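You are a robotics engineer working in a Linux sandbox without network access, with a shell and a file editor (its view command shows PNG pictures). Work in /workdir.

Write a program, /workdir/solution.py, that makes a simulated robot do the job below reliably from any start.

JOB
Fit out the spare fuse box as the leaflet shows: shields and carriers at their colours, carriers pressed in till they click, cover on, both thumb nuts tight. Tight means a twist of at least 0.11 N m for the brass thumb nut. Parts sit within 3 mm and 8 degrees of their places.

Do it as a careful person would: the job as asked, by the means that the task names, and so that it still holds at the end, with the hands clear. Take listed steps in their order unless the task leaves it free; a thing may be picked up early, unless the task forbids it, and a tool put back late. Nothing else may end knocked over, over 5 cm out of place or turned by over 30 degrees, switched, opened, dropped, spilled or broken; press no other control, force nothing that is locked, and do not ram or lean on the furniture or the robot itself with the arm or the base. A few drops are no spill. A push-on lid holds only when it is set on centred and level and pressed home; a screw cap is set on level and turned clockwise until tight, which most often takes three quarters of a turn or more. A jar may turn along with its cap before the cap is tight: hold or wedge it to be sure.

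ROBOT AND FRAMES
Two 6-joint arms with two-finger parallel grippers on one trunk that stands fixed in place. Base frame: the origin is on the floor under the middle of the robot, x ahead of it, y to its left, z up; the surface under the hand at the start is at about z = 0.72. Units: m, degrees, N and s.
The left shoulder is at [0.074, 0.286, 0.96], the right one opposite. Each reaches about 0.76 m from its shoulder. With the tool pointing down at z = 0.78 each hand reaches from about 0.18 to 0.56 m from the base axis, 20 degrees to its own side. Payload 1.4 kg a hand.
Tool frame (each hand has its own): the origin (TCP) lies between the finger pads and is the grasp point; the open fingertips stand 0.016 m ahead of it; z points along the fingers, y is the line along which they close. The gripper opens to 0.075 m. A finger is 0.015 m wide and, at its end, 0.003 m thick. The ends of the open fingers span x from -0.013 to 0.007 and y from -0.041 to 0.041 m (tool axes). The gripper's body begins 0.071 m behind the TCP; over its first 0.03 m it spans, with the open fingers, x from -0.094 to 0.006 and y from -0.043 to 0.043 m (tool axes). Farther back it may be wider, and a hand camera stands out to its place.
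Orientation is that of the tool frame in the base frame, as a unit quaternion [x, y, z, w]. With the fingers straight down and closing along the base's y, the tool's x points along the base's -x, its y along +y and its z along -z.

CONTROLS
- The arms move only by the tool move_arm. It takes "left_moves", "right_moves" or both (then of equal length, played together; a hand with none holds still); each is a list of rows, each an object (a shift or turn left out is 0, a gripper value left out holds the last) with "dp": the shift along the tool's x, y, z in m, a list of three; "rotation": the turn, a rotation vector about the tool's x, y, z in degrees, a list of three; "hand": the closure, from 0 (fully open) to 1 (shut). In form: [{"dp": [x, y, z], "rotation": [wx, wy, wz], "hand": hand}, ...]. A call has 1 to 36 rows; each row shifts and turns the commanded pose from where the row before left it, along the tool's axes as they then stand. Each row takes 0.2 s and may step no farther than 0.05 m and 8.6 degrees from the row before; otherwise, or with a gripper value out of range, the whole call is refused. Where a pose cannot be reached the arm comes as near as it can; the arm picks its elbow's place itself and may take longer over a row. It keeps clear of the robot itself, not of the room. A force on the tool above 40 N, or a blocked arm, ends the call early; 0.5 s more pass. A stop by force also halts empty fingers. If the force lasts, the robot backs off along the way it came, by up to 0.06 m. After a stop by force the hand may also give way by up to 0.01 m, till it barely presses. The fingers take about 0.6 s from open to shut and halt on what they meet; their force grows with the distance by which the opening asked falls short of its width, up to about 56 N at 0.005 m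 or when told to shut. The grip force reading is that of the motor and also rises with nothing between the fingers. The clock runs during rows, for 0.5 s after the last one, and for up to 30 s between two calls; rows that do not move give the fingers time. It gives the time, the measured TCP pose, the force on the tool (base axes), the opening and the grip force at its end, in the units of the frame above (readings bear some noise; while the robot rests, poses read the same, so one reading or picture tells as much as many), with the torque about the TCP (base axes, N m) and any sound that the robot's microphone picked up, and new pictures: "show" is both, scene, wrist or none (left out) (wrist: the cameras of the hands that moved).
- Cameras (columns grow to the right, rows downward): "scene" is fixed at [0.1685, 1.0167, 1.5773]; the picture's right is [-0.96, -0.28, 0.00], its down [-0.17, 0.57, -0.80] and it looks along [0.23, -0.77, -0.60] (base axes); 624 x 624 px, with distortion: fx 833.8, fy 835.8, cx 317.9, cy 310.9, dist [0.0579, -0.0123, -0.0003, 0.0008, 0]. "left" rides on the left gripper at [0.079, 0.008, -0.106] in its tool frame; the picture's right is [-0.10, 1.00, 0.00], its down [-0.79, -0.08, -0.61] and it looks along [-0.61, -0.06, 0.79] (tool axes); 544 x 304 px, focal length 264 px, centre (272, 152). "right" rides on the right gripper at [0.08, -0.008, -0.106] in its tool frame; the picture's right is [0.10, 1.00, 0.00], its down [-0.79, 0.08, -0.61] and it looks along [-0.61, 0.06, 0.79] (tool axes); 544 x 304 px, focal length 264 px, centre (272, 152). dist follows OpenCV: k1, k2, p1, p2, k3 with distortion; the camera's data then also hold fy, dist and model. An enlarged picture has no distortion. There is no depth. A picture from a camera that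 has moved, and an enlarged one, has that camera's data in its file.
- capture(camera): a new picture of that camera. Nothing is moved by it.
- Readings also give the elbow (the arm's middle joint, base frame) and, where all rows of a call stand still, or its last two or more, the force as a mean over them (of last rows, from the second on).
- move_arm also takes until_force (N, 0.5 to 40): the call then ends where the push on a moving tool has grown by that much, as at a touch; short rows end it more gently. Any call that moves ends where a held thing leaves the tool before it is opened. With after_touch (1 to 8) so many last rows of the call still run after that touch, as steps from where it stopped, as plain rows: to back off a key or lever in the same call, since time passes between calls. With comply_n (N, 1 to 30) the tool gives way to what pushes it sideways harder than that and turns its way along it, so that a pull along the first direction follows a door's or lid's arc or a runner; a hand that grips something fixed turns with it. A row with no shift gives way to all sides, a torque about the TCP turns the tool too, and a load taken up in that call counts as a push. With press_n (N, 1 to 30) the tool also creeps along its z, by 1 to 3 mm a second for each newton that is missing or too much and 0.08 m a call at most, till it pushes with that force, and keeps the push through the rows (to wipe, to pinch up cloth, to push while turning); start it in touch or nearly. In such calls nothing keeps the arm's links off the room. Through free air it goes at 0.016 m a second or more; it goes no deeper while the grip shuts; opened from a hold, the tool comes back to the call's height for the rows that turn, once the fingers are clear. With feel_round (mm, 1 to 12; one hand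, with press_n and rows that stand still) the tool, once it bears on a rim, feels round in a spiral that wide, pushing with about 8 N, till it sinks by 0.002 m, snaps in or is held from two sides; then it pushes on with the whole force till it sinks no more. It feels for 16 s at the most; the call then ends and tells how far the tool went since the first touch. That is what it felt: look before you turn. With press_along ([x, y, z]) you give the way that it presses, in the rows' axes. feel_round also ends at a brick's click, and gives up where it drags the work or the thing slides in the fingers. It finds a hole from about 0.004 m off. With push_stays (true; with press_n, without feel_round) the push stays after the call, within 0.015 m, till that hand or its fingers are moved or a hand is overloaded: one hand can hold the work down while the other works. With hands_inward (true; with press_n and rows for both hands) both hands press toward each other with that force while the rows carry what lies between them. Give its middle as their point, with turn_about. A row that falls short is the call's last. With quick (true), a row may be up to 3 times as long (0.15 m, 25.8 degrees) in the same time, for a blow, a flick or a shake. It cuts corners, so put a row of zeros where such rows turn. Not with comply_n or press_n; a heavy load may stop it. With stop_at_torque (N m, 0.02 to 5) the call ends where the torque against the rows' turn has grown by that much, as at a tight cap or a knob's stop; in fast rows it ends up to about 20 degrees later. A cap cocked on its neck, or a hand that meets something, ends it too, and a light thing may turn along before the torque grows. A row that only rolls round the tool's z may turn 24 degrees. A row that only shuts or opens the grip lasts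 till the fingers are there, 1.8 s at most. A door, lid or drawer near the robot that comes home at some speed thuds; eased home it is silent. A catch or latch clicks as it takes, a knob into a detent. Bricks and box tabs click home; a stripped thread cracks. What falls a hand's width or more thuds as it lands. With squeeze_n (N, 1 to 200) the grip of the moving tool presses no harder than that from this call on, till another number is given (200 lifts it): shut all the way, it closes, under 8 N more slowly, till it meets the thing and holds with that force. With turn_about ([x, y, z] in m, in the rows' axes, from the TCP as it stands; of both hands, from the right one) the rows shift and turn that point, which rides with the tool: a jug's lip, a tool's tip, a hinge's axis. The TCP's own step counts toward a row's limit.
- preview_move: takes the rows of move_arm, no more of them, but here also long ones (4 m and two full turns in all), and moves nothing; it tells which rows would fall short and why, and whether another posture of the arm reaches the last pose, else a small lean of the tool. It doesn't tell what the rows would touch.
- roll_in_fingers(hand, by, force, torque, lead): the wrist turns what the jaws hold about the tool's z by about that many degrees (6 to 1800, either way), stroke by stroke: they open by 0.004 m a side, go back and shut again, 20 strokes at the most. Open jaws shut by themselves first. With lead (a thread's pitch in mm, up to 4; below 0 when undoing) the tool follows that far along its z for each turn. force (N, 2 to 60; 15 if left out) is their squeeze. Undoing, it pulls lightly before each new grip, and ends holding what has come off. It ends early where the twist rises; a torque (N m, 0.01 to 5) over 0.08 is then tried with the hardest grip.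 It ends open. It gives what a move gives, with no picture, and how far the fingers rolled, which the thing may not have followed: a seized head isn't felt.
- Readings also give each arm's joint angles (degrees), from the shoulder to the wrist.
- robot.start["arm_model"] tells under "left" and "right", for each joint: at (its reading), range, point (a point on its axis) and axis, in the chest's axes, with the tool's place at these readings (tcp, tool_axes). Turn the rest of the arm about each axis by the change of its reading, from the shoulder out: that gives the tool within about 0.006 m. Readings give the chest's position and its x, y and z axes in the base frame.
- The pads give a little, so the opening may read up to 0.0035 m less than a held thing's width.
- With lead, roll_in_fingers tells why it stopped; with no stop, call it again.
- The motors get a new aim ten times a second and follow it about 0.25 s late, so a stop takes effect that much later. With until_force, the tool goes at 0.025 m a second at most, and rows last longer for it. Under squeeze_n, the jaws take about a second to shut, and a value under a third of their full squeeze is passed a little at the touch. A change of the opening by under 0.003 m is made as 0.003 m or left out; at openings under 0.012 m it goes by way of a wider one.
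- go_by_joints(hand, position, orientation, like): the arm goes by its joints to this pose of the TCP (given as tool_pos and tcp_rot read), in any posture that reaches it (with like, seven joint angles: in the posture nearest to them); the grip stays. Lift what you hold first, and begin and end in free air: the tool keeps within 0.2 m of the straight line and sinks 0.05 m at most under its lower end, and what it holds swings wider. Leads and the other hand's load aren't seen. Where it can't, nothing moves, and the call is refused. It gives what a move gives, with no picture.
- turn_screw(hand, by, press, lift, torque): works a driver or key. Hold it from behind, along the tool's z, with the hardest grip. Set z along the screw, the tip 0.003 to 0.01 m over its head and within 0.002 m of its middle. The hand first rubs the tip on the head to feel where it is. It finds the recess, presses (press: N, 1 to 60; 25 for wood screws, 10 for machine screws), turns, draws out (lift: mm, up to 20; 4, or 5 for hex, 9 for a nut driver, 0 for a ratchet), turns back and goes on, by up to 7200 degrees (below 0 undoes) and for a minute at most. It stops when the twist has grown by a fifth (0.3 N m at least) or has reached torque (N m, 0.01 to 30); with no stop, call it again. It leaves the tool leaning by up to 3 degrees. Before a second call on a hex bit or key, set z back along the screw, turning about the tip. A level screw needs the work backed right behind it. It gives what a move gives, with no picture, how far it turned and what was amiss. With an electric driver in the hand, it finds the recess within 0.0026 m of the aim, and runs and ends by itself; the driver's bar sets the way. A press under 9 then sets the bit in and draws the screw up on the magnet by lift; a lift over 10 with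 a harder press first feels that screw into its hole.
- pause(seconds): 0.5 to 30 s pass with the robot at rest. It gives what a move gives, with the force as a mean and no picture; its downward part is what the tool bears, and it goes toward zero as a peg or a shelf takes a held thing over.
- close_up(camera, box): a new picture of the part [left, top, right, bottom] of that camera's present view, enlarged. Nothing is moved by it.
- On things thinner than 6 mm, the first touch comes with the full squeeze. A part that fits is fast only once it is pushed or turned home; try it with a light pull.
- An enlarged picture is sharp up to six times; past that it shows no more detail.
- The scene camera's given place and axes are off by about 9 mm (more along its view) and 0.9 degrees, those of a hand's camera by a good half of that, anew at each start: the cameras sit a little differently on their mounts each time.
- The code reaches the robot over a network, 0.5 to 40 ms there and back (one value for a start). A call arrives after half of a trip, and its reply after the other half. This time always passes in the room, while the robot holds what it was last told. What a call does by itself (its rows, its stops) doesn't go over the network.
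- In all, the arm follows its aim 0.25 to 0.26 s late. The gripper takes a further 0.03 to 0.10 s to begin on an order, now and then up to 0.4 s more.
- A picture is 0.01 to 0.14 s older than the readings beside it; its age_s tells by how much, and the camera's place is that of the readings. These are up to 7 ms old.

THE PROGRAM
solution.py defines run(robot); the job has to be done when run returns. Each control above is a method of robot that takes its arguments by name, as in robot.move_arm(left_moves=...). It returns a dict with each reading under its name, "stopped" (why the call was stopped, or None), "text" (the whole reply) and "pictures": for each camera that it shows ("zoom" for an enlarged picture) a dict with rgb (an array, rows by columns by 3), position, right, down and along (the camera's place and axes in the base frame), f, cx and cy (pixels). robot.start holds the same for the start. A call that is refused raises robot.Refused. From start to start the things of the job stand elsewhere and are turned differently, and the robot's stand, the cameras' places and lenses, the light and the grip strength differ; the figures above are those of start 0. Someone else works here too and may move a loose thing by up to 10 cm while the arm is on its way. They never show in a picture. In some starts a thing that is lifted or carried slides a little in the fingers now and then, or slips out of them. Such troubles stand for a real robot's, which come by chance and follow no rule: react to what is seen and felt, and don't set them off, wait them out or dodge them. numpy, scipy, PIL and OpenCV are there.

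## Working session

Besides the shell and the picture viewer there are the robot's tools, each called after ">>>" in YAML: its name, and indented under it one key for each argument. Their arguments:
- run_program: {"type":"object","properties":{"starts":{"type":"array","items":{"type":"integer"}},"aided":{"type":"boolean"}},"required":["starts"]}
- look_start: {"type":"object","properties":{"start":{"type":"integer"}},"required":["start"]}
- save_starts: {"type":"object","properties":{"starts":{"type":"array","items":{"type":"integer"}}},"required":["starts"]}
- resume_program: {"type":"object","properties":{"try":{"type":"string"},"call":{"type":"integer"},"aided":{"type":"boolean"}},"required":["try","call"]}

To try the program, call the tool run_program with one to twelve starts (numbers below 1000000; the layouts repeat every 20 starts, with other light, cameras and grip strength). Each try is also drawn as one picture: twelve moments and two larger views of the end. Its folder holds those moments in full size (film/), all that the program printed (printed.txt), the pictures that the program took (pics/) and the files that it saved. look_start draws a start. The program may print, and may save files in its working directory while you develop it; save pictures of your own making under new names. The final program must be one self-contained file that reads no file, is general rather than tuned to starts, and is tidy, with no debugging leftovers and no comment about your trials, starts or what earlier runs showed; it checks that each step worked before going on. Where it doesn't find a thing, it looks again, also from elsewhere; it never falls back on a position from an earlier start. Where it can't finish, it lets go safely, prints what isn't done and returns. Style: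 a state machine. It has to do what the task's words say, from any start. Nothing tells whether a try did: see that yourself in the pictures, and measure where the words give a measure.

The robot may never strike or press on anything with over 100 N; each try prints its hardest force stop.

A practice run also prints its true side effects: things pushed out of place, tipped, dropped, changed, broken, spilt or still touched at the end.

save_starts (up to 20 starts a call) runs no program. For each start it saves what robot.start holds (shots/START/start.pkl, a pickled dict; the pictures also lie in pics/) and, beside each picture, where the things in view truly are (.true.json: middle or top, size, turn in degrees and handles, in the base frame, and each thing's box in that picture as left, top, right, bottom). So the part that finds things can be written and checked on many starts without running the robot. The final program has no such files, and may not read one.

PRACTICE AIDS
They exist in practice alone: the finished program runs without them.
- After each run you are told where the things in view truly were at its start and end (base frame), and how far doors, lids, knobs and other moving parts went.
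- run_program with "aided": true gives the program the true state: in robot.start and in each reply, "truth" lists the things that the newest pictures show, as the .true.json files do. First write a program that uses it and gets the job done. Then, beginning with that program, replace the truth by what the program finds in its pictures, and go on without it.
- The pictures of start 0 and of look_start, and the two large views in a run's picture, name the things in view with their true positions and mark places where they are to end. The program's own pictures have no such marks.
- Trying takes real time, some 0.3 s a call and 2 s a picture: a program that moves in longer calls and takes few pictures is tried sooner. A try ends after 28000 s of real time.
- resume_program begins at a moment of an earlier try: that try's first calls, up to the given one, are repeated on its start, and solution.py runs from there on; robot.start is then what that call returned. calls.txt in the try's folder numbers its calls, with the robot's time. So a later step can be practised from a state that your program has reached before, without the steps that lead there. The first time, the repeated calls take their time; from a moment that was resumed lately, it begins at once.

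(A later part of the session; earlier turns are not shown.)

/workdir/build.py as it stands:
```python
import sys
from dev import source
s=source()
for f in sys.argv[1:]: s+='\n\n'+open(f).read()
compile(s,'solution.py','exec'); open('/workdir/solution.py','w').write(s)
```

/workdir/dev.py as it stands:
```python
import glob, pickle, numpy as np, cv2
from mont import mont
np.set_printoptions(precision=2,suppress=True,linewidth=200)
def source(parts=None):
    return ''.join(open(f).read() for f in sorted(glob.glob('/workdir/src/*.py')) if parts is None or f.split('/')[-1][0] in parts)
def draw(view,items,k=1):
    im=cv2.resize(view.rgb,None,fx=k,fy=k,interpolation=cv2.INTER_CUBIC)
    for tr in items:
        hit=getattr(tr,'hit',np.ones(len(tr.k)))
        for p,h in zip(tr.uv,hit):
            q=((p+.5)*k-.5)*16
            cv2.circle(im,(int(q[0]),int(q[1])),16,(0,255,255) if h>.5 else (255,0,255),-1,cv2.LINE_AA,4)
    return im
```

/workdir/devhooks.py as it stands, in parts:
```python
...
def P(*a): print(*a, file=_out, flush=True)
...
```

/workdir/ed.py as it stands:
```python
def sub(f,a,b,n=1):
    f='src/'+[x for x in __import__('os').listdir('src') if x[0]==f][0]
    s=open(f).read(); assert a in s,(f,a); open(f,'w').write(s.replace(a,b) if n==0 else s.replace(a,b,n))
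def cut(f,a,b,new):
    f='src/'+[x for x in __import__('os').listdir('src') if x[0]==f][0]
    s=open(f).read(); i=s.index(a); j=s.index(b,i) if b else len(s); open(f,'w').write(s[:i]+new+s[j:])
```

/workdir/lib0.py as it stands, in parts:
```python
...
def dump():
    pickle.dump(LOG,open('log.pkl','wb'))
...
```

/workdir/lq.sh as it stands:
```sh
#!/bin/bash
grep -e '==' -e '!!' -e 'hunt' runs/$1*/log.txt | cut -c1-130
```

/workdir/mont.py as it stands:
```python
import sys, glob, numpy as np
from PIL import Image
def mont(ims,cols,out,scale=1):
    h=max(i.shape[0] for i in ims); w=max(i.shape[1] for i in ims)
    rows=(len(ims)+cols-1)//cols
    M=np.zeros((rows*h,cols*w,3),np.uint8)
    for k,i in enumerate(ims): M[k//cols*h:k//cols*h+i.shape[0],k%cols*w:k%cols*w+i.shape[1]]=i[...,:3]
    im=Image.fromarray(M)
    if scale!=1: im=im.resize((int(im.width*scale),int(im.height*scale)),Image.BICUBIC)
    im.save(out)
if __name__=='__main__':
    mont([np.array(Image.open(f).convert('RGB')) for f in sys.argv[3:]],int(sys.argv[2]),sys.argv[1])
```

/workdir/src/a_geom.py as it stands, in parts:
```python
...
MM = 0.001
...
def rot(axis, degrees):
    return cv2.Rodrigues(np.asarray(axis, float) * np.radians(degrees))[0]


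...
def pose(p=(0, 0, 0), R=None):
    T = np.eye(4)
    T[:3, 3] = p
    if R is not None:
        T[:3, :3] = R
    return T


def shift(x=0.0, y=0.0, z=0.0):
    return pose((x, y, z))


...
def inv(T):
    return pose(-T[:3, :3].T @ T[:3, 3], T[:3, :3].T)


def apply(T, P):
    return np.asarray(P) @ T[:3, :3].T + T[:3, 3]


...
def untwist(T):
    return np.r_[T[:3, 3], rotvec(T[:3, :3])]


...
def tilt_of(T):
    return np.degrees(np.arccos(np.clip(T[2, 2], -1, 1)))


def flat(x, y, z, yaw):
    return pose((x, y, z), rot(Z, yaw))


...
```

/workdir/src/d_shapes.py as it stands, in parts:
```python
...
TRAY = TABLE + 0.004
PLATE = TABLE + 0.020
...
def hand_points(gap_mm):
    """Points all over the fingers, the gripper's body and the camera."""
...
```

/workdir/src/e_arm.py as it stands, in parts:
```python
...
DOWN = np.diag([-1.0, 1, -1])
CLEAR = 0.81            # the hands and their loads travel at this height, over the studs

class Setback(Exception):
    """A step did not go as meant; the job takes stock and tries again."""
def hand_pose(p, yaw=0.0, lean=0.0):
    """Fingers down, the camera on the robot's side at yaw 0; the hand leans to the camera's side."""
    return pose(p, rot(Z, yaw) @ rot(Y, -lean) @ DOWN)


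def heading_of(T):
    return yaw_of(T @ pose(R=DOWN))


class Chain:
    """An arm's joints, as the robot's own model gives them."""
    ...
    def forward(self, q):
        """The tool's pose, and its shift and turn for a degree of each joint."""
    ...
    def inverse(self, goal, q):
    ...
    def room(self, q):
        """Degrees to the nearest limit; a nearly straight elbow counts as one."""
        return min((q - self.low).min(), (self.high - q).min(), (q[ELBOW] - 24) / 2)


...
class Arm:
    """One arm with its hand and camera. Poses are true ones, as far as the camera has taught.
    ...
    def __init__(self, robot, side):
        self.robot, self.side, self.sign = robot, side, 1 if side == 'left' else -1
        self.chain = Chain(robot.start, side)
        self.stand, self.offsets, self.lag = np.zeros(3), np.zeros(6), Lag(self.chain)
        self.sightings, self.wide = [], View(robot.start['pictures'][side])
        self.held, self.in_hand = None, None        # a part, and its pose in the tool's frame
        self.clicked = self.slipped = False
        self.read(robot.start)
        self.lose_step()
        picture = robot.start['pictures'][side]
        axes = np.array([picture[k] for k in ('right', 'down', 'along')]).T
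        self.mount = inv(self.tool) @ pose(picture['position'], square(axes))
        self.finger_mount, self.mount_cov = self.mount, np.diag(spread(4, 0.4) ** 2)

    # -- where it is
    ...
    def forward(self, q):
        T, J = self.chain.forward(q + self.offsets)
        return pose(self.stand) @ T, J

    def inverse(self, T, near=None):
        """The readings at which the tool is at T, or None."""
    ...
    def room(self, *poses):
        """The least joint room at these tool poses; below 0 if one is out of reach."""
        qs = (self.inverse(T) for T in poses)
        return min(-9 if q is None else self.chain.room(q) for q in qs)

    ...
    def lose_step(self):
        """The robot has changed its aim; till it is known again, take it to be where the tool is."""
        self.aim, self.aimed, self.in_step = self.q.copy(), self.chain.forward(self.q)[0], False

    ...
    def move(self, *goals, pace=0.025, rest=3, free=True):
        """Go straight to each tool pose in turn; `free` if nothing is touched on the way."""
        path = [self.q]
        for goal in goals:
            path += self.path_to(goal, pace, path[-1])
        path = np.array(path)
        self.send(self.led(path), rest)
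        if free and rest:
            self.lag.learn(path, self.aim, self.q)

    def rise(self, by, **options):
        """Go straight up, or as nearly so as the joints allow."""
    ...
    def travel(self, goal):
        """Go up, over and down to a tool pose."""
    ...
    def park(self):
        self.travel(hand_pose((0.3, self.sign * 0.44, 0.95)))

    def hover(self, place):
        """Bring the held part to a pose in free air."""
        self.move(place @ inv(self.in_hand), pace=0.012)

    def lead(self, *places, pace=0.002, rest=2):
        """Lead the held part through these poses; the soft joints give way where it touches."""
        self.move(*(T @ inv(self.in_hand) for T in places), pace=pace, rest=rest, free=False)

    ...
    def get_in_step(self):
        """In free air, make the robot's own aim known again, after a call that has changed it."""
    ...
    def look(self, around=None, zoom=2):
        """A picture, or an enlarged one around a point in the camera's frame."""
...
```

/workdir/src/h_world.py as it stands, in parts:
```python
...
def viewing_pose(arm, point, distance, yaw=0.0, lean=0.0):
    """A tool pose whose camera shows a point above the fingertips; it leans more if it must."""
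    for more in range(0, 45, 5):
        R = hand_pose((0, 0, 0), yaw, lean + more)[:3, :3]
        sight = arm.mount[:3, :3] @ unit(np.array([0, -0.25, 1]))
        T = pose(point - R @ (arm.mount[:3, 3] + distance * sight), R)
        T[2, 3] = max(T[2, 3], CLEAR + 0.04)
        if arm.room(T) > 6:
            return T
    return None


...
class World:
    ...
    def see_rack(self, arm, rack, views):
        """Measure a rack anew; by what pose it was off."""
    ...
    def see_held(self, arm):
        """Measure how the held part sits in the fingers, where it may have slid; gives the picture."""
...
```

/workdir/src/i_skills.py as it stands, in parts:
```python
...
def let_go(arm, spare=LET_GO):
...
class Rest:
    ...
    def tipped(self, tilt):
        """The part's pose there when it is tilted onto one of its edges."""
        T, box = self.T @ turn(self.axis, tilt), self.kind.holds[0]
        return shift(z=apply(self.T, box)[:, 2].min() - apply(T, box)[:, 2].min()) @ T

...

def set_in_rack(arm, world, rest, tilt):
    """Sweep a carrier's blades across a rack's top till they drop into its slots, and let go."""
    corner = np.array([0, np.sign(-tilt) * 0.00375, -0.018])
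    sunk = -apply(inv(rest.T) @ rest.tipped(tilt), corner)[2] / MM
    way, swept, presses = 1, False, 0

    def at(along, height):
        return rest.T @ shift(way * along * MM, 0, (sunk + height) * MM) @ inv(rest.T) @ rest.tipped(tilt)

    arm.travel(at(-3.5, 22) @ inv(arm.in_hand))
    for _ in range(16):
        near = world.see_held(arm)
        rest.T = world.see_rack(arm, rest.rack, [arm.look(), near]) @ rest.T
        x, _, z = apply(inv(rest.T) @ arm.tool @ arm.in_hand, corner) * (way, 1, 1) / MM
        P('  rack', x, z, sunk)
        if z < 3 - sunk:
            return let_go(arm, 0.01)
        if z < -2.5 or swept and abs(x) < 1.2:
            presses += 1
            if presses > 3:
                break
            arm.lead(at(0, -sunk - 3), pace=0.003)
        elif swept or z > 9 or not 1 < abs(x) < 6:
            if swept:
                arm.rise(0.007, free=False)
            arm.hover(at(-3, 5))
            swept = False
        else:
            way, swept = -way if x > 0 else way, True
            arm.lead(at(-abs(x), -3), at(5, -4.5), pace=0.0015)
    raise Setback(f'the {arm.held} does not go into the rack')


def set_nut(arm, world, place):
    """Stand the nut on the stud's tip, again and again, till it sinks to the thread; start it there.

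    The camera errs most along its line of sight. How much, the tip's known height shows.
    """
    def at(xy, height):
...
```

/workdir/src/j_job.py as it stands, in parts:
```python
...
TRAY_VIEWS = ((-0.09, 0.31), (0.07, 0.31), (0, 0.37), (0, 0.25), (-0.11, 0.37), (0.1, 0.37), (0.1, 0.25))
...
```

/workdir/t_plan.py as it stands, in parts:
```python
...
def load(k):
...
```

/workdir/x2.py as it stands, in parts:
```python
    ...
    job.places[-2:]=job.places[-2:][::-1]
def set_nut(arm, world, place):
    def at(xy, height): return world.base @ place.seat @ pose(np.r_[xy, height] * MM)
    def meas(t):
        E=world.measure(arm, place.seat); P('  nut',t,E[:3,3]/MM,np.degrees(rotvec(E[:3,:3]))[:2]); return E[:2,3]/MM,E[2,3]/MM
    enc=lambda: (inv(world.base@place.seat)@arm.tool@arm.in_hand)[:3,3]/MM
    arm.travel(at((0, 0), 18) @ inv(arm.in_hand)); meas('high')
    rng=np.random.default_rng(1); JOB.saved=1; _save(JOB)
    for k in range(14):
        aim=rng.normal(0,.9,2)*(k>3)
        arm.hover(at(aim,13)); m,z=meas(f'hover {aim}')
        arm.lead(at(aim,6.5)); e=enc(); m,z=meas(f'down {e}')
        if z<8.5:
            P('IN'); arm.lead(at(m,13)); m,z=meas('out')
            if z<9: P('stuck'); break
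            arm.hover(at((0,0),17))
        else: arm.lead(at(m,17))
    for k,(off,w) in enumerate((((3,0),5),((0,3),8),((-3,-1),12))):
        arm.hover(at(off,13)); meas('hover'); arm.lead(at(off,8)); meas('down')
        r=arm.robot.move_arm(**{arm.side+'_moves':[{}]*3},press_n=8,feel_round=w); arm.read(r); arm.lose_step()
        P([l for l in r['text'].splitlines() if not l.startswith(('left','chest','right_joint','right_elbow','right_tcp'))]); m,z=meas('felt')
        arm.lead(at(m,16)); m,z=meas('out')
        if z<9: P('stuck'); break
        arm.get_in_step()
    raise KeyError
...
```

```bash
cd /workdir && cp -r src src_049 && python3 - <<'E'
from ed import *
cut('i','def set_in_rack','def set_nut','''def set_in_rack(arm, world, rest, tilt):
    """Sweep a carrier's blades across a rack's top till they drop into its slots, and let go.

    The camera errs along the blades, so a sweep that misses is taken to show where the top is.
    """
    corner = np.array([0, np.sign(-tilt) * 0.00375, -0.018])
    sunk = -apply(inv(rest.T) @ rest.tipped(tilt), corner)[2] / MM
    way, top, swept, presses = 1, 0, False, 0

    def at(along, height):
        off = np.array([way * along, 0, top + sunk + height]) * MM
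        return pose(rest.T[:3, :3] @ off) @ rest.tipped(tilt)

    arm.travel(at(-3.5, 22) @ inv(arm.in_hand))
    for _ in range(16):
        near = world.see_held(arm)
        rest.T = world.see_rack(arm, rest.rack, [arm.look(), near]) @ rest.T
        x, _, z = apply(inv(rest.T) @ arm.tool @ arm.in_hand, corner) * (way, 1, 1) / MM - top * Z
        P('  rack', x, z, sunk, top)
        if z < 3 - sunk:
            return let_go(arm, 0.01)
        if z < -2.5 and x < 2.5 or swept and abs(x) < 1.2:
            presses += 1
            if presses > 3:
                break
            arm.lead(at(x * (abs(x) > 2.5), -sunk - 2 - presses), pace=0.003)
        elif swept or z > 9 or not 1 < abs(x) < 6:
            if swept:
                top, swept = np.clip(top + z, -8, 0), False
                arm.rise(0.007, free=False)
            arm.hover(at(-3, 5))
        else:
            way, swept = -way if x > 0 else way, True
            arm.lead(at(-abs(x), -3.5), at(5, -5), pace=0.0015)
    raise Setback(f'the {arm.held} does not go into the rack')


''')
E
cat > x4.py <<'E'

def run(robot):
    import pickle
    rng = np.random.default_rng(0); out = []
    L, R = Arm(robot, 'left'), Arm(robot, 'right')
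    for a in (L, R): a.get_in_step(); a.park()
    for a in (R, L):
        a.move(hand_pose((0.42, a.sign * 0.1, 0.88), 0, 0))
        n = 0
        while n < 350:
            T = hand_pose((rng.uniform(0.15, 0.5), a.sign * rng.uniform(-0.3, 0.45), rng.uniform(0.74, 1.02)), rng.uniform(-120, 120), rng.uniform(-38, 45))
            q = a.inverse(T)
            if q is None or a.chain.room(q) < 3: continue
            n += 1
            step = untwist(inv(a.aimed) @ a.chain.forward(q)[0])
            r = robot.preview_move(**{a.side + '_moves': [{'dp': step[:3].tolist(), 'rotation': np.degrees(step[3:]).tolist()}]})
            out.append((a.side, q, T, r['text']))
        a.park()
    pickle.dump(out, open('prev.pkl', 'wb'))
E
python3 build.py devhooks.py x4.py
```

```text
(no output)
```

>>> run_program:
  starts: [214]

```text
start 214: the program ran to its end; ended at 47 s after 708 calls; force stops 0; side effects: none; picture: runs/050_start214/film.png
truly, at the start (base frame, m): six-way fuse base middle [0.422, 0.177, 0.755], turned -96.0 degrees; green fuse shield middle [0.407, 0.495, 0.73], turned -9.0 degrees; red fuse shield middle [0.338, 0.554, 0.73], turned -87.0 degrees; yellow fuse shield middle [0.432, 0.42, 0.73], turned -87.0 degrees; blue fuse shield middle [0.346, 0.415, 0.73], turned -87.0 degrees; white fuse shield middle [0.423, 0.559, 0.73], turned -87.0 degrees; white fuse shield middle [0.342, 0.485, 0.73], turned -87.0 degrees; fuse cover middle [0.521, 0.495, 0.75], turned -87.0 degrees; green fuse carrier middle [0.333, -0.189, 0.745], turned -95.0 degrees; red fuse carrier middle [0.431, -0.058, 0.745], turned -95.0 degrees; yellow fuse carrier middle [0.346, -0.05, 0.745], turned -95.0 degrees; blue fuse carrier middle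 [0.474, -0.148, 0.734], turned -37.0 degrees; white fuse carrier middle [0.339, -0.12, 0.745], turned -95.0 degrees; white fuse carrier middle [0.419, -0.197, 0.745], turned -95.0 degrees; brass thumb nut middle [0.514, -0.095, 0.73], turned -95.0 degrees; brass thumb nut middle [0.518, -0.171, 0.73], turned -105.0 degrees
truly, at the end (base frame, m): six-way fuse base middle [0.422, 0.177, 0.755], turned -96.0 degrees; green fuse shield middle [0.407, 0.495, 0.73], turned -9.0 degrees; red fuse shield middle [0.338, 0.554, 0.73], turned -87.0 degrees; yellow fuse shield middle [0.432, 0.42, 0.73], turned -87.0 degrees; blue fuse shield middle [0.346, 0.415, 0.73], turned -87.0 degrees; white fuse shield middle [0.423, 0.559, 0.73], turned -87.0 degrees; white fuse shield middle [0.342, 0.485, 0.73], turned -87.0 degrees; fuse cover middle [0.521, 0.495, 0.75], turned -87.0 degrees; green fuse carrier middle [0.333, -0.189, 0.745], turned -95.0 degrees; red fuse carrier middle [0.431, -0.058, 0.745], turned -95.0 degrees; yellow fuse carrier middle [0.346, -0.05, 0.745], turned -95.0 degrees; blue fuse carrier middle [0.474, -0.148, 0.734], turned -37.0 degrees; white fuse carrier middle [0.339, -0.12, 0.745], turned -95.0 degrees; white fuse carrier middle [0.419, -0.197, 0.745], turned -95.0 degrees; brass thumb nut middle [0.514, -0.095, 0.73], turned -95.0 degrees; brass thumb nut middle [0.518, -0.171, 0.73], turned -105.0 degrees
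```

```bash
cd /workdir && cat > t_prev.py <<'E'
from dev import *
import collections, re
D=pickle.load(open('runs/050_start214/prev.pkl','rb'))
c=collections.Counter(re.sub(r'[-\d.]+','#',d[3])[:230] for d in D)
for k,v in c.most_common(12): print(v,repr(k))
np.set_printoptions(precision=2,suppress=True,linewidth=200)
for s,q,T,t in D:
    if 'short' in t: print(s[0],q.round(0),T[:3,3].round(2),round(heading_of(T)),round(180-tilt_of(T)),re.findall(r'\((.*?)\)',t)[-1:][0][-90:] if '(' in t else t[-90:])
E
python3 t_prev.py > o1.txt; head -14 o1.txt; wc -l o1.txt
```

```text
610 'every row is in reach'
28 "left hand would fall short: row # (row #: the arm would meet the robot's body; short by # m and # degrees; no clear posture reaches the last pose from here; it does with the tool turned by [#, #, #] degrees about the base axes)"
23 "right hand would fall short: row # (row #: the arm would meet the robot's body; short by # m and # degrees; no clear posture reaches the last pose from here; it does with the tool turned by [#, #, #] degrees about the base axes)"
20 "left hand would fall short: row # (row #: the arm would meet the robot's body; short by # m and # degrees; no clear posture reaches the last pose from here)"
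17 "right hand would fall short: row # (row #: the arm would meet the robot's body; short by # m and # degrees; no clear posture reaches the last pose from here)"
2 'left hand would fall short: row # (row #: joint # at its end (# is at the shoulder); short by # m and # degrees; another posture of the arm reaches the last pose)'
6 o1.txtTraceback (most recent call last):
  File "/workdir/t_prev.py", line 8, in <module>
    if 'short' in t: print(s[0],q.round(0),T[:3,3].round(2),round(heading_of(T)),round(180-tilt_of(T)),re.findall(r'\((.*?)\)',t)[-1:][0][-90:] if '(' in t else t[-90:])
                                                                  ^^^^^^^^^^
NameError: name 'heading_of' is not defined
```

```bash
cd /workdir && cat dev.py; cat > t_prev.py <<'E'
from dev import *
exec(source())
import collections, re
D=pickle.load(open('runs/050_start214/prev.pkl','rb'))
np.set_printoptions(precision=2,suppress=True,linewidth=200)
im=np.full((700,1400,3),255,np.uint8)
for s,q,T,t in D:
    bad='body' in t
    sg=1 if s=='left' else -1
    cv2.circle(im,(int(350+q[0]*3),int(650-q[2]*4)),3,(255,0,0) if bad else (0,160,0),-1)
    w=apply(T,(0,0,-0.2))
    cv2.circle(im,(int(1000+sg*w[1]*600),int(600-w[0]*900)),3,(255,0,0) if bad else (0,160,0),-1)
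for a in range(-90,91,30): cv2.putText(im,str(a),(350+a*3,690),0,0.5,(0,0,0))
for a in range(0,160,20): cv2.putText(im,str(a),(0,650-a*4),0,0.5,(0,0,0))
for a in range(0,7): cv2.putText(im,str(a/10),(700,600-a*90),0,0.5,(0,0,0))
cv2.imwrite('v/a.png',im[...,::-1])
B=[d for d in D if 'body' in d[3]]
for s,q,T,t in sorted(B,key=lambda d:d[1][0])[:25]: print(s[0],q.round(0),T[:3,3].round(2),round(heading_of(T)),round(180-tilt_of(T)),re.findall(r'short by ([\d.]+)',t))
E
python3 t_prev.py
```

```text
import glob, pickle, numpy as np, cv2
from mont import mont
np.set_printoptions(precision=2,suppress=True,linewidth=200)
def source(parts=None):
    return ''.join(open(f).read() for f in sorted(glob.glob('/workdir/src/*.py')) if parts is None or f.split('/')[-1][0] in parts)
def draw(view,items,k=1):
    im=cv2.resize(view.rgb,None,fx=k,fy=k,interpolation=cv2.INTER_CUBIC)
    for tr in items:
        hit=getattr(tr,'hit',np.ones(len(tr.k)))
        for p,h in zip(tr.uv,hit):
            q=((p+.5)*k-.5)*16
            cv2.circle(im,(int(q[0]),int(q[1])),16,(0,255,255) if h>.5 else (255,0,255),-1,cv2.LINE_AA,4)
    return im
r [ -75.  -26.  162.   54.   52. -107.] [ 0.15 -0.37  0.83] 28 40 ['0.146']
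r [-54. -15. 169.   3.  94.  10.] [ 0.15 -0.44  0.78] -65 23 ['0.114']
r [-54.  16. 148.  21.  80.  65.] [ 0.22 -0.4   0.77] -119 11 ['0.05']
r [-53.  -3. 154.  34.  79.  66.] [ 0.2  -0.37  0.81] -120 12 ['0.064']
r [-52. -44. 153.  41.  83. -11.] [ 0.18 -0.43  0.9 ] -39 32 ['0.13']
r [-51.  -8. 150.  33.  85. -41.] [ 0.16 -0.44  0.82] -9 7 ['0.018']
l [-45.  35. 129.  42.  85.   9.] [0.18 0.4  0.76] 56 26 ['0.032']
l [-45.  10. 159.  29.  69.  48.] [0.18 0.29 0.79] 97 28 ['0.062']
l [-43.   6. 142.  36.  87.  37.] [0.21 0.39 0.81] 80 5 ['0.017']
l [-38. -42. 165.  62.  73.  74.] [0.16 0.26 0.86] 113 17 ['0.063']
l [-38. -38. 165.  37.  69. -53.] [0.18 0.36 0.83] -18 26 ['0.104']
l [-37.   7. 166. -20.  80. -18.] [0.24 0.42 0.75] 16 29 ['0.106']
r [-36. -51. 145.  46.  75. -18.] [ 0.23 -0.38  0.96] -12 42 ['0.077']
l [-31. -27. 144.  70.  83.  48.] [0.16 0.3  0.91] 79 10 ['0.03']
r [-28.  16. 132.  63.  73.  26.] [ 0.2  -0.3   0.86] -59 35 ['0.009']
l [-28. -18. 167.   4.  90.   0.] [0.23 0.39 0.8 ] 28 27 ['0.026']
l [-22. -19. 140.  50.  92.  14.] [0.22 0.36 0.89] 36 10 ['0.006']
r [-20.  18. 157.  14.  80.  49.] [ 0.19 -0.28  0.75] -70 13 ['0.032']
r [-17.   9. 164. -30. 100.  13.] [ 0.3  -0.39  0.77] -33 37 ['0.01']
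l [-14.  -7. 147.  58.  80.  28.] [0.15 0.27 0.86] 44 20 ['0.056']
r [-13. -43. 154.  58.  91.   3.] [ 0.15 -0.32  0.88] -15 12 ['0.088']
r [-12. -29. 160.  46. 114. -96.] [ 0.17 -0.43  0.87] 84 24 ['0.066']
l [-10.  -5. 145.  67.  65.  40.] [0.15 0.22 0.9 ] 56 36 ['0.006']
r [  -6.  -36.  145.   76.   74. -109.] [ 0.17 -0.31  0.9 ] 102 17 ['0.028']
l [ -4. -50. 170.  39.  90.  -1.] [0.17 0.31 0.82] 3 21 ['0.093']
```

View /workdir/v/a.png

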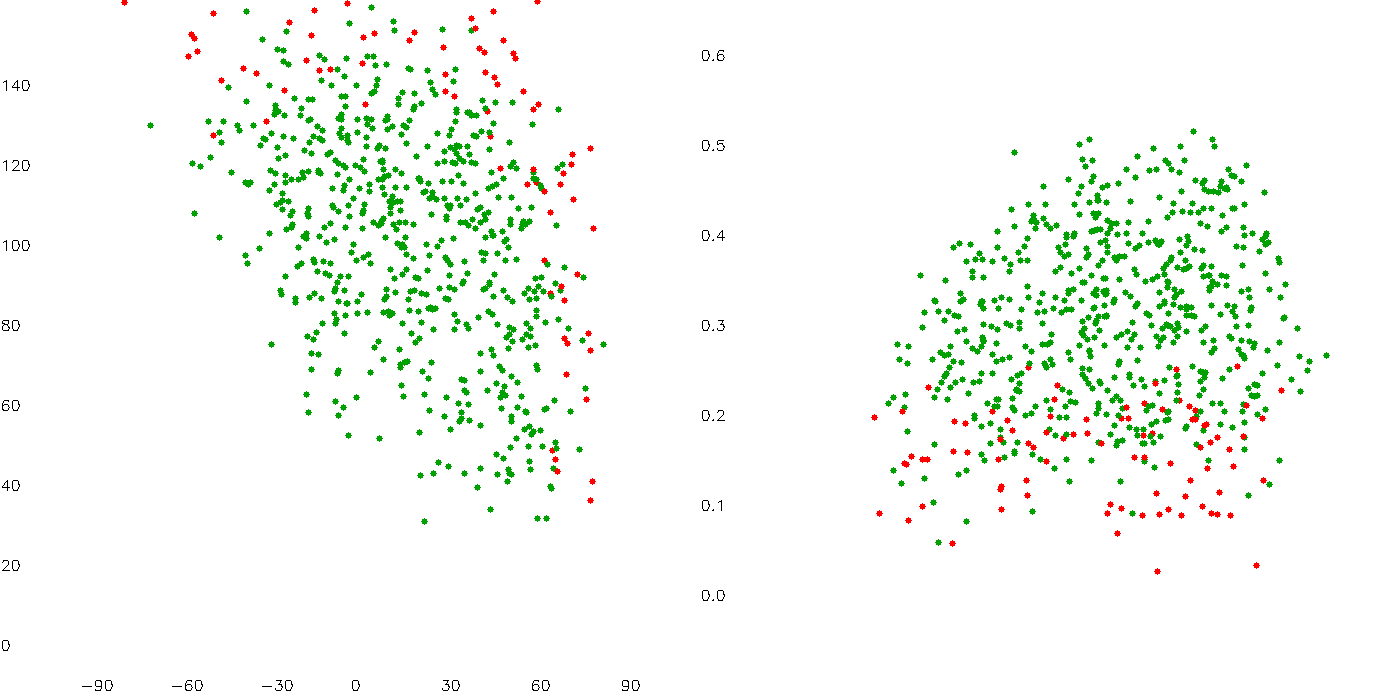

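```bash
cd /workdir && cat > t_prev.py <<'E'
from dev import *
exec(source())
import re
D=pickle.load(open('runs/050_start214/prev.pkl','rb'))
st=pickle.load(open('shots/0/start.pkl','rb'))
C={s:Chain(st,s) for s in ('left','right')}
print(C['left'].points, C['left'].low, C['left'].high)
def pts(c,q):
    T=np.eye(4); P=[]
    for axis, point, angle in zip(c.axes, c.points, q - c.zero):
        P.append(apply(T, point)); R = rot(axis, angle); T = T @ pose(point - R @ point, R)
    return np.array(P), T@c.tool
P,T=pts(C['left'],C['left'].zero); print(apply(inv(T),P))
im=np.full((700,1400,3),255,np.uint8)
bad=np.array(['body' in d[3] for d in D])
F=[]
for s,q,T,t in D:
    sg=1 if s=='left' else -1
    P,T=pts(C[s],q)
    H=apply(T,hand_points(75))
    F.append([H[:,0].min(),P[3,0],P[4,0],P[5,0],sg*P[4,1],P[4,2], sg*H[H[:,0].argmin(),1]])
F=np.array(F)
for b,f in zip(bad,F):
    cv2.circle(im,(int(50+f[0]*1200),int(650-f[2]*1200)),3,(255,0,0) if b else (0,160,0),-1)
    cv2.circle(im,(int(1000+f[4]*600),int(650-min(f[0],f[2]-.05)*1200)),3,(255,0,0) if b else (0,160,0),-1)
for a in range(0,6): cv2.putText(im,str(a/10),(0,650-a*120),0,0.5,(0,0,0)); cv2.putText(im,str(a/10),(50+a*120,690),0,0.5,(0,0,0))
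cv2.imwrite('v/a.png',im[...,::-1])
# what the job uses
for f in sorted(glob.glob('runs/04[08]*/mov.pkl')):
    M=pickle.load(open(f,'rb')); o=[]
    for m in M:
        P,T=pts(C[m['side']],m['q']); H=apply(T,hand_points(75)); o.append((H[:,0].min(),P[4,0],m['q'][0],m['q'][2]))
    o=np.array(o); print(f[5:17],np.sort(o[:,0])[[0,3,10]],np.sort(o[:,1])[[0,3,10]],np.sort(o[:,2])[[-1,-3,-10]],o[:,3].max().round())
E
python3 t_prev.py
```

```text
[[0.06 0.3  0.92]
 [0.07 0.29 0.96]
 [0.13 0.24 1.21]
 [0.31 0.07 1.24]
 [0.34 0.04 1.17]
 [0.31 0.06 1.13]] [-148.  -88.    2.  -88.    2. -118.] [173. 118. 175.  88. 178. 118.]
[[ 0.21  0.24  0.08]
 [ 0.19  0.22  0.04]
 [ 0.14  0.17 -0.22]
 [-0.04 -0.   -0.24]
 [-0.07 -0.03 -0.17]
 [-0.04 -0.   -0.13]]
040_start104 [0.17 0.18 0.18] [0.32 0.32 0.37] [48.54 47.13 44.98] 149.0
040_start114 [0.1  0.17 0.18] [0.21 0.29 0.35] [74.94 65.75 58.91] 140.0
040_start115 [0.14 0.18 0.2 ] [0.26 0.36 0.37] [68.73 56.45 53.36] 135.0
040_start116 [0.19 0.19 0.23] [0.36 0.36 0.38] [50.39 48.08 46.53] 144.0
040_start117 [0.19 0.19 0.22] [0.35 0.36 0.38] [50.36 50.25 47.11] 146.0
040_start118 [0.19 0.19 0.22] [0.36 0.37 0.38] [50.15 49.42 45.59] 136.0
040_start119 [0.18 0.2  0.23] [0.36 0.36 0.39] [50.64 48.1  46.27] 144.0
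040_start120 [0.19 0.19 0.23] [0.37 0.38 0.39] [46.78 46.38 43.6 ] 132.0
040_start121 [0.18 0.2  0.2 ] [0.32 0.36 0.38] [61.67 53.26 48.96] 147.0
040_start123 [0.18 0.19 0.21] [0.36 0.36 0.37] [52.8  52.23 49.75] 140.0
040_start126 [0.18 0.18 0.22] [0.36 0.36 0.38] [53.24 53.21 49.88] 144.0
040_start131 [0.16 0.16 0.23] [0.34 0.34 0.38] [54.97 45.13 44.76] 134.0
048_start200 [0.18 0.19 0.22] [0.36 0.37 0.39] [47.14 47.01 46.89] 132.0
048_start201 [0.19 0.2  0.21] [0.32 0.36 0.38] [61.95 53.44 48.96] 146.0
048_start202 [0.15 0.2  0.23] [0.33 0.37 0.39] [51.25 49.04 47.2 ] 142.0
048_start204 [0.17 0.18 0.2 ] [0.32 0.33 0.36] [48.51 47.88 45.06] 148.0
048_start206 [0.18 0.19 0.23] [0.36 0.36 0.38] [52.31 51.9  49.35] 143.0
048_start207 [0.19 0.2  0.21] [0.38 0.39 0.4 ] [50.43 44.17 43.74] 132.0
048_start208 [0.18 0.2  0.2 ] [0.31 0.38 0.39] [62.85 54.9  54.58] 137.0
048_start210 [0.17 0.17 0.22] [0.34 0.35 0.36] [49.71 49.39 44.51] 140.0
048_start211 [0.16 0.16 0.22] [0.34 0.34 0.38] [55.39 45.64 44.66] 133.0
048_start212 [0.19 0.19 0.21] [0.3  0.3  0.34] [58.9  55.58 55.11] 145.0
048_start213 [0.18 0.18 0.18] [0.28 0.29 0.3 ] [62.1  61.96 60.8 ] 147.0
048_start214 [0.12 0.17 0.19] [0.23 0.3  0.35] [72.79 65.69 57.13] 137.0
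```

View /workdir/v/a.png

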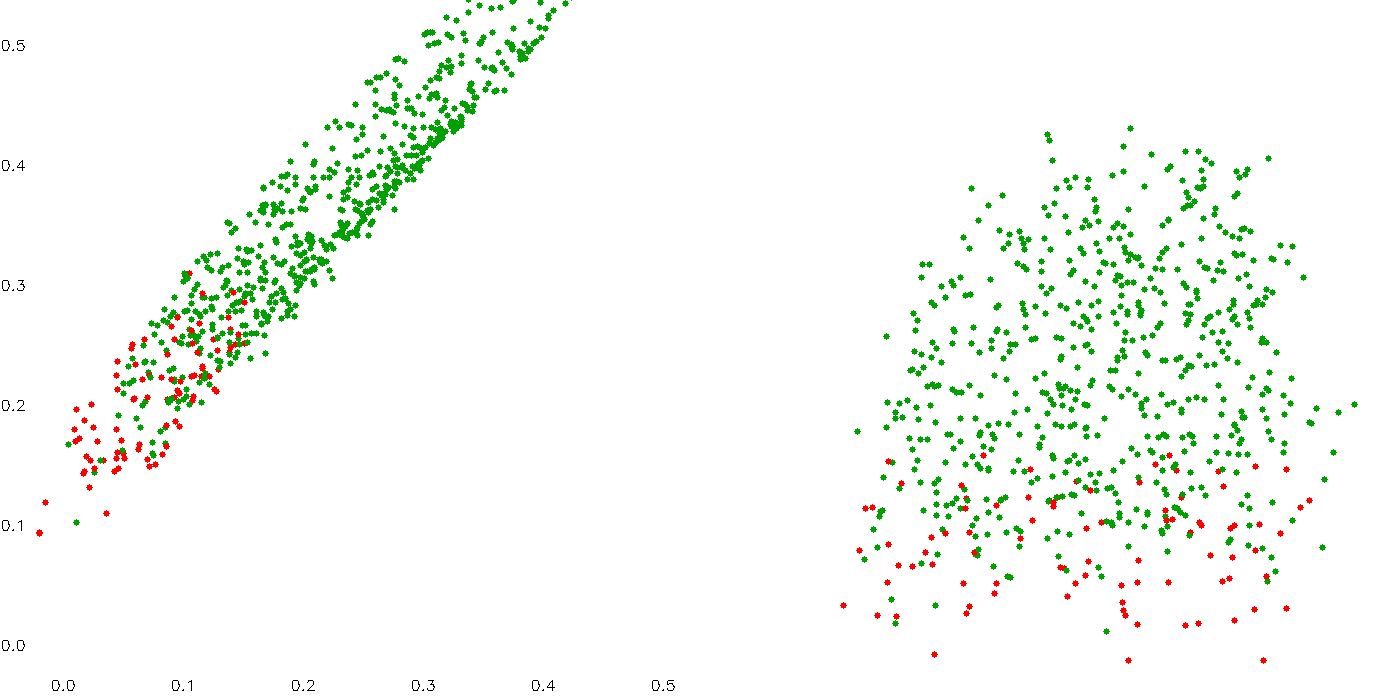

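```bash
cd /workdir && python3 - <<'E'
from ed import *
sub('e',"CLEAR = 0.81  ","TRUNK = 0.155           # a hand that stays this far ahead is clear of the robot's body\nCLEAR = 0.81  ")
sub('e',"""            self.lose_step()
            raise Setback(trouble)
""","""            self.lose_step()
            raise Setback(trouble)
        if 'out of reach' in self.reply['text']:
            P('!! short', self.reply['text'][:200])
            self.lose_step()
""")
sub('e',"""        if free and rest:
            self.lag.learn""","""        if free and not self.in_step:
            self.get_in_step()
        elif free and rest:
            self.lag.learn""")
sub('h',"        if arm.room(T) > 6:\n","        if arm.room(T) > 6 and apply(T, hand_points(75))[:, 0].min() > TRUNK:\n")
E
cat > t_views.py <<'E'
from dev import *
import json
exec(source())
def P(*a): pass
class Rb:
    def __init__(s,st): s.start=st
views = ((0, 0.27, 0, 5), (0.05, 0.2, 0, 25), (-0.03, 0.22, -55, 5), (0.08, 0.22, -15, -5),
             (0.08, 0.22, 40, 15), (0, 0.2, -30, 30), (0.03, 0.3, 15, 15), (-0.05, 0.3, -10, 20))
for n in range(20):
    st=pickle.load(open(f'shots/{n}/start.pkl','rb'))
    tr=[t for f in glob.glob(f'shots/{n}/pics/*.true.json') for t in (lambda j: j if isinstance(j,list) else j['things'])(json.load(open(f)))]
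    b=[t for t in tr if 'fuse base' in t['name']][0]
    p=b.get('middle') or b['top']
    yaw=[v for k,v in b.items() if 'turn' in k][0]+90
    base=flat(p[0],p[1],PLATE,yaw)@shift(y=0.0245)
    o=[]
    for s in ('left','right'):
        arm=Arm(Rb(st),s)
        o.append(''.join('.x'[viewing_pose(arm, apply(base, (-0.02, arm.sign * al, 0)), d, arm.sign * y, l) is None] for al,d,y,l in views))
        o.append(''.join('.x'[viewing_pose(arm, np.array([*(base[:3,3]+(x,arm.sign*y-.025,0))[:2],TRAY]), 0.28) is None] for x,y in TRAY_VIEWS))
        o.append(''.join('.x'[viewing_pose(arm, apply(base, (-0.02, 0, 0)), 0.25, y, 10) is None] for y in (20,0,-20)))
    print(n,base[:2,3],*o)
E
python3 t_views.py
```

```text
Traceback (most recent call last):
  File "/workdir/t_views.py", line 13, in <module>
    p=b.get('middle') or b['top']
                         ~^^^^^^^
KeyError: 'top'
```

```bash
cd /workdir && head -c 500 $(ls shots/0/pics/*.true.json | head -1)
```

```text
{"time_s": 0.0, "things": [{"name": "six-way fuse base", "centre": [0.458, -0.039, 0.755], "size": [0.3, 0.11, 0.07], "yaw": -93.0, "tilt": 0, "foot_top_z": [0.72, 0.79], "box": [120, 128, 304, 189]}, {"name": "green fuse shield", "centre": [0.462, 0.261, 0.73], "size": [0.024, 0.048, 0.012], "yaw": -15.0, "tilt": 0, "foot_top_z": [0.724, 0.736], "box": [376, 140, 405, 159]}, {"name": "red fuse shield", "centre": [0.384, 0.347, 0.73], "size": [0.024, 0.048, 0.012], "yaw": -89.0, "tilt": 0, "foot
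```

```bash
cd /workdir && sed -i "s/p=b.get('middle') or b\['top'\]/p=b['centre']/; s/yaw=\[v for.*/yaw=b['yaw']+90/" t_views.py && python3 t_views.py
```

```text
0 [ 0.46 -0.01] ........ ....... ... ........ ....... ...
1 [0.48 0.15] ........ ....... ... ....x... ....... ..x
2 [0.45 0.04] ........ ....... ... ........ ....... ...
3 [0.44 0.04] ........ ....... ... ........ ....... ...
4 [ 0.45 -0.01] ........ ....... ... ........ ....... ...
5 [0.44 0.04] ........ ....... ... ........ ....... ...
6 [0.46 0.04] ........ ....... ... ........ ....... ...
7 [0.5  0.09] ........ ....... ... ........ ....... ...
8 [0.49 0.15] ........ ....... ... ....x... ....... ..x
9 [0.44 0.08] ........ ....... ... ........ ....... ...
10 [ 0.49 -0.01] ........ ....... ... ........ ....... ...
11 [0.51 0.1 ] ........ ....... ... ....x... ....... ...
12 [0.48 0.14] ........ ....... ... ....x... ....... ..x
13 [0.48 0.14] ........ ....... ... ....x... ....... ..x
14 [0.42 0.2 ] ........ ....... ... x...x.xx ....... .xx
15 [0.45 0.15] ........ ....... ... ....x... ....... ..x
16 [0.47 0.03] ........ ....... ... ........ ....... ...
17 [0.47 0.03] ........ ....... ... ........ ....... ...
18 [0.46 0.08] ........ ....... ... ........ ....... ...
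19 [0.47 0.03] ........ ....... ... ........ ....... ...
```

```bash
cd /workdir && python3 - <<'E'
from ed import *
sub('h',"above the fingertips; it leans more if it must.","above the fingertips; it leans and turns more if it must.")
sub('h',"""    for more in range(0, 45, 5):
        R = hand_pose((0, 0, 0), yaw, lean + more)[:3, :3]""","""    for round_by, more in itertools.product((0, 15, 30), range(0, 45, 5)):
        R = hand_pose((0, 0, 0), yaw - arm.sign * round_by, lean + more)[:3, :3]""")
E
python3 t_views.py | grep x; sed -n 20,80p runs/048_start200/log.txt | grep -v -e ' cal' | cut -c1-120; sed -n 72,130p runs/048_start210/log.txt | grep  -e corner -e '==' -e '!!'| cut -c1-120
```

```text
   see white shield 0.83 [-3.18 -0.53 -0.03 -0.4   0.52  0.1 ]
   off [ 2.98  1.68 50.1 ]
   see white shield 0.81 [-1.   -1.75  0.43 -0.07  0.1  -0.08]
   off [ 0.83  1.56 12.07]
   see white shield 0.80 [-0.31 -0.41 -0.14  0.13 -0.11 -0.04]
   off [ 0.48  1.55 -0.87]
   gap 0.0232 0.024 20.7
   held 0.83 [ 1.45  0.03 -1.22  0.05 -0.55 -0.06] 0
# fit 103.5
   held 0.84 [ 0.01 -0.01  0.01 -0.06  0.03 -0.03] 0
   base 0.82 1 776 [-0.69 -1.45 -0.07 -0.31 -0.17  0.08]
  corner [ 0.51  2.94 19.58] [-8.23 -4.06 -0.52]
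   held 0.84 [ 0.02  0.01 -0.02  0.14 -0.01 -0.02] 0
   base 0.81 1 792 [ 0.71  1.35 -0.33 -0.05  0.13  0.17]
  corner [2.27 4.73 9.18] [-8.78 -4.73 -0.58]
   held 0.83 [-0.08  0.    0.05 -0.1   0.03  0.06] 0
   base 0.81 1 779 [-0.06  0.65 -0.24  0.01 -0.06  0.09]
  corner [1.3  4.69 1.14] [-9.19 -4.29 -0.61]
   held 0.79 [-0.54  0.07  0.38  0.07  0.17 -0.  ] 0
   base 0.81 1 792 [ 0.84  0.08  2.19  0.01 -0.21  0.09]
  corner [-0.57  1.43  0.9 ] [-9.63 -5.22 -0.52]
   held 0.84 [ 0.65 -0.08 -0.44 -0.06 -0.2  -0.01] 0
   base 0.80 1 837 [-0.35 -0.13 -0.21 -0.01  0.11 -0.06]
  corner [-0.77 -1.16  3.12] [-9.48 -5.63 -0.36]
   held 0.83 [-0.06 -0.    0.04 -0.03  0.08 -0.02] 0
   base 0.81 1 797 [-0.33 -0.2  -1.44  0.04  0.07  0.  ]
  corner [ 3.09  2.48 11.55] [-8.88 -4.78 -0.4 ]
   held 0.84 [ 0.11 -0.03 -0.08 -0.14 -0.07  0.02] 0
   base 0.81 1 783 [-0.87 -1.24 -0.55 -0.1   0.06 -0.25]
  corner [2.91 3.27 0.71] [-9.13 -4.71 -0.39]
   held 0.79 [-0.51  0.1   0.34  0.24  0.2   0.04] 0
   base 0.81 1 794 [ 0.37 -0.5   2.24  0.03 -0.21 -0.01]
  corner [-0.26  0.68 -0.01] [-9.27 -4.93 -0.37]
   held 0.79 [ 0.1  -0.04 -0.05 -0.25 -0.07  0.01] 0
   base 0.80 1 803 [ 0.59  1.09  0.16 -0.06  0.04  0.13]
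  corner [-0.19  0.68  0.82] [-9.97 -5.48 -0.4 ]
   held 0.84 [ 0.42 -0.03 -0.3   0.12 -0.12 -0.03] 0
   base 0.80 1 853 [-0.7  -0.41 -0.46  0.08  0.07 -0.09]
  corner [-2.88 -2.82  3.51] [-9.53 -5.51 -0.35]
   held 0.83 [-0.11  0.01  0.08  0.02  0.08  0.01] 0
   base 0.81 1 802 [ 0.36  0.81 -1.64  0.04  0.11  0.14]
  corner [ 2.29  2.99 12.09] [-9.1  -4.64 -0.41]
   held 0.81 [ 0.01 -0.01 -0.02 -0.03  0.01 -0.02] 0
   base 0.81 1 794 [-0.77 -0.75 -0.18  0.08 -0.07 -0.14]
  corner [1.91 2.49 0.19] [-8.72 -4.21 -0.39]
!! the white shield does not go into its pocket
# recover 139.7
# replan 142.7
== white shield --> white shield in way 1 0.5811972398377785
# fit 142.7
   held 0.83 [-0.07  0.    0.06  0.03  0.06 -0.03] 0
   base 0.81 1 796 [ 0.5  -0.62  0.31 -0.16  0.02 -0.02]
  corner [ 2.22  2.59 25.05] [-8.55 -4.16 -0.39]
   held 0.84 [ 0.    0.01 -0.    0.04  0.    0.04] 0
   base 0.81 1 802 [-0.51  0.05 -0.03  0.12 -0.05 -0.04]
  corner [2.96 3.08 7.91] [-8.81 -4.47 -0.35]
   held 0.84 [ 0.15 -0.02 -0.11 -0.02 -0.06 -0.01] 0
   base 0.82 1 784 [-0.64 -0.66 -0.26 -0.1   0.06 -0.08]
  corner [3.95 3.86 1.2 ] [-9.   -4.72 -0.4 ]
   held 0.79 [-0.52  0.08  0.35  0.08  0.15  0.03] 0
   base 0.80 1 802 [ 0.43 -0.35  2.14 -0.08 -0.09 -0.05]
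  corner [ 1.49  4.17 24.26] [-8.64 -4.1  -0.39]
  corner [2.47 4.1  7.68] [-9.04 -4.59 -0.7 ]
  corner [2.04 0.58 0.32] [-8.92 -3.94  0.1 ]
  corner [ 1.12 -0.35  2.32] [-9.62 -4.8  -0.19]
  corner [ 0.93 -1.01  3.21] [-9.79 -5.26 -0.44]
  corner [ 6.72  3.69 10.69] [-9.2  -5.12 -0.63]
  corner [3.41 1.88 1.06] [-9.03 -4.2  -0.17]
  corner [ 1.53 -0.31  1.86] [-9.49 -4.89 -0.45]
  corner [ 0.56 -1.19  3.42] [-9.93 -5.41 -0.37]
  corner [5.3  2.09 9.97] [-9.03 -5.   -0.61]
  corner [3.19 2.22 0.51] [-9.35 -4.4  -0.09]
  corner [ 0.79 -0.31  2.08] [-9.84 -5.06 -0.32]
!! the white shield does not go into its pocket
== white shield --> white shield in way 2 0.7316556621872736
  corner [ 2.64  1.47 29.2 ] [-8.94 -4.87 -0.24]
  corner [ 4.93  3.35 10.58] [-8.98 -4.82 -0.58]
  corner [3.26 3.45 0.33] [-9.48 -4.58 -0.16]
  corner [-0.2  -0.07  0.47] [-9.76 -4.96 -0.13]
```

```bash
cd /workdir && ./lq.sh 048_start206; sed -n 440,500p runs/048_start206/log.txt | cut -c1-120
```

```text
== white shield -> white shield in way 1 left 1.0 180 20 1
== white shield -> white shield in way 2 left 0.5 180 10 1
== blue shield -> blue shield in way 3 left 1.3 180 10 1
== green shield -> green shield in way 6 left 0.5 180 10 -1
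== red shield -> red shield in way 5 left 0.5 180 10 -1
== yellow shield -> yellow shield in way 4 left 1.7 270 10 -1
== green carrier -> green carrier in way 6 right 1.3 0 35 -1
== red carrier -> red carrier in way 5 right 0.9 0 28 -1
== yellow carrier -> yellow carrier in way 4 right 0.9 0 28 -1
== blue carrier -> rack right 6.0 90 20 -30
== blue carrier -> blue carrier in way 3 right 0.6 0 20 -1
== white carrier -> white carrier in way 2 right 0.5 0 20 -1
== white carrier -> white carrier in way 1 right 1.6 90 10 -1
== white carrier -> table right 14.3 180 28 0
== white carrier -> rack right 4.8 270 -38 10
!! the white carrier is not seen in the fingers
== white carrier --> rack 1.2664773822774444
== white carrier -> white carrier in way 1 right 1.6 270 10 -1
== cream cover -> cream cover left 1.3 180 20 0
== brass nut -> brass nut right 4.1 0 35 0
== brass nut -> brass nut left 0.6 0 10 0
== brass nut -> brass nut right 6.2 330 10 0
  blade upright [-0.76  3.38 -5.25] [1.08 0.39 0.36]
  push 5 
  push 9 
  push 13 
  push 17 
  push 21 snap
# check 703.7
   base 0.65 3 820 [ 1.79 -0.01  2.75  0.19 -0.17 -0.02]
  sits white carrier 0.78 0.77 [ 0.18 -0.64  0.06  0.1   0.01 -0.26] [-7.01 -1.63  6.66 -0.28  2.85  1.2 ]
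# choose 703.7
@ call 477
== white carrier -> white carrier in way 1 right 1.6 90 10 -1
# pick 703.7
   see white carrier 0.44 [-1.31 -7.91 -1.09 -0.72  0.65  0.09]
# choose 728.9
@ call 482
== white carrier -> table right 14.3 180 28 0
# pick 728.9
   see white carrier 0.54 [13.08 11.81  0.28 -0.31 -0.8   0.11]
# choose 753.5
@ call 487
== white carrier -> rack right 4.8 270 -38 10
# pick 753.5
   see white carrier 0.81 [0.37 4.33 2.2  0.1  1.43 0.48]
   off [-1.68 -0.82 44.34]
   see white carrier 0.78 [-0.01 -0.32  0.39 -0.36  0.07 -0.64]
   off [ 0.75 -1.55 22.12]
   see white carrier 0.77 [ 0.22 -0.06 -0.21  0.01 -0.1  -0.19]
   off [ 0.25 -1.18  0.96]
   gap 0.0432 0.044 40.5
   held 0.74 [ 0.06  0.67 -0.07 -0.68  0.26 -0.91] 0
# fit 770.7
   held 0.73 [-0.29  1.92 -0.01  4.   -0.07 -1.52] 0
   rack 0.82 168 [ 2.15 -2.6  -2.5  -0.74 -0.82 -0.34]
  rack -8.076241679991016 22.422185691642692 16.750460830761526
   held 0.74 [ 0.16 -2.01 -1.84  5.77 -0.04  0.39] 7
   rack 0.76 266 [ 0.04 -2.18  0.34 -0.2   0.    0.26]
  rack -2.616371696356973 2.1369086717215393 16.750460830761526
   held 0.70 [ 0.16 -0.67  0.12  0.93  0.15  0.43] 5
   rack 0.78 320 [-0.26  4.95  0.43  0.06 -0.18  0.  ]
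  rack 0.12051259504257383 -5.986468831004215 16.750460830761526
   held 0.56 [-0.15 -7.25  1.14 -1.67  0.    0.67] 14
!! the white carrier is not seen in the fingers
# recover 792.0
# replan 795.3
== white carrier --> rack 1.2664773822774444
# fit 795.3
   held 0.71 [-0.12  1.4   0.52 -9.84 -0.34 -0.1 ] 7
   rack 0.83 130 [ 0.72 -2.68 -0.86 -0.43  0.07 -0.38]
  rack -2.7099982284073323 25.390720357219497 15.183174200673873
   held 0.73 [ 0.29 -2.11  1.   -1.87  0.4   0.98] 0
   rack 0.74 225 [-1.06 -0.03 -0.31  0.77  0.29  0.09]
  rack -1.8190205739171907 7.276866694359261 15.183174200673873
   held 0.74 [-0.13  0.76  0.53  2.99 -0.03 -0.58] 0
   rack 0.75 237 [ 0.61  0.    0.3  -0.13  0.76  0.01]
  rack 0.39813724736174744 -4.384552515216175 15.183174200673873
   held 0.73 [ 0.07  0.27 -0.49 -1.99  0.04  0.94] 0
   rack 0.76 221 [-0.41 -0.   -0.24  0.08  0.25  0.38]
  rack 0.3763983695801825 -14.29111901864787 15.183174200673873
# check 811.3
# choose 816.7
```

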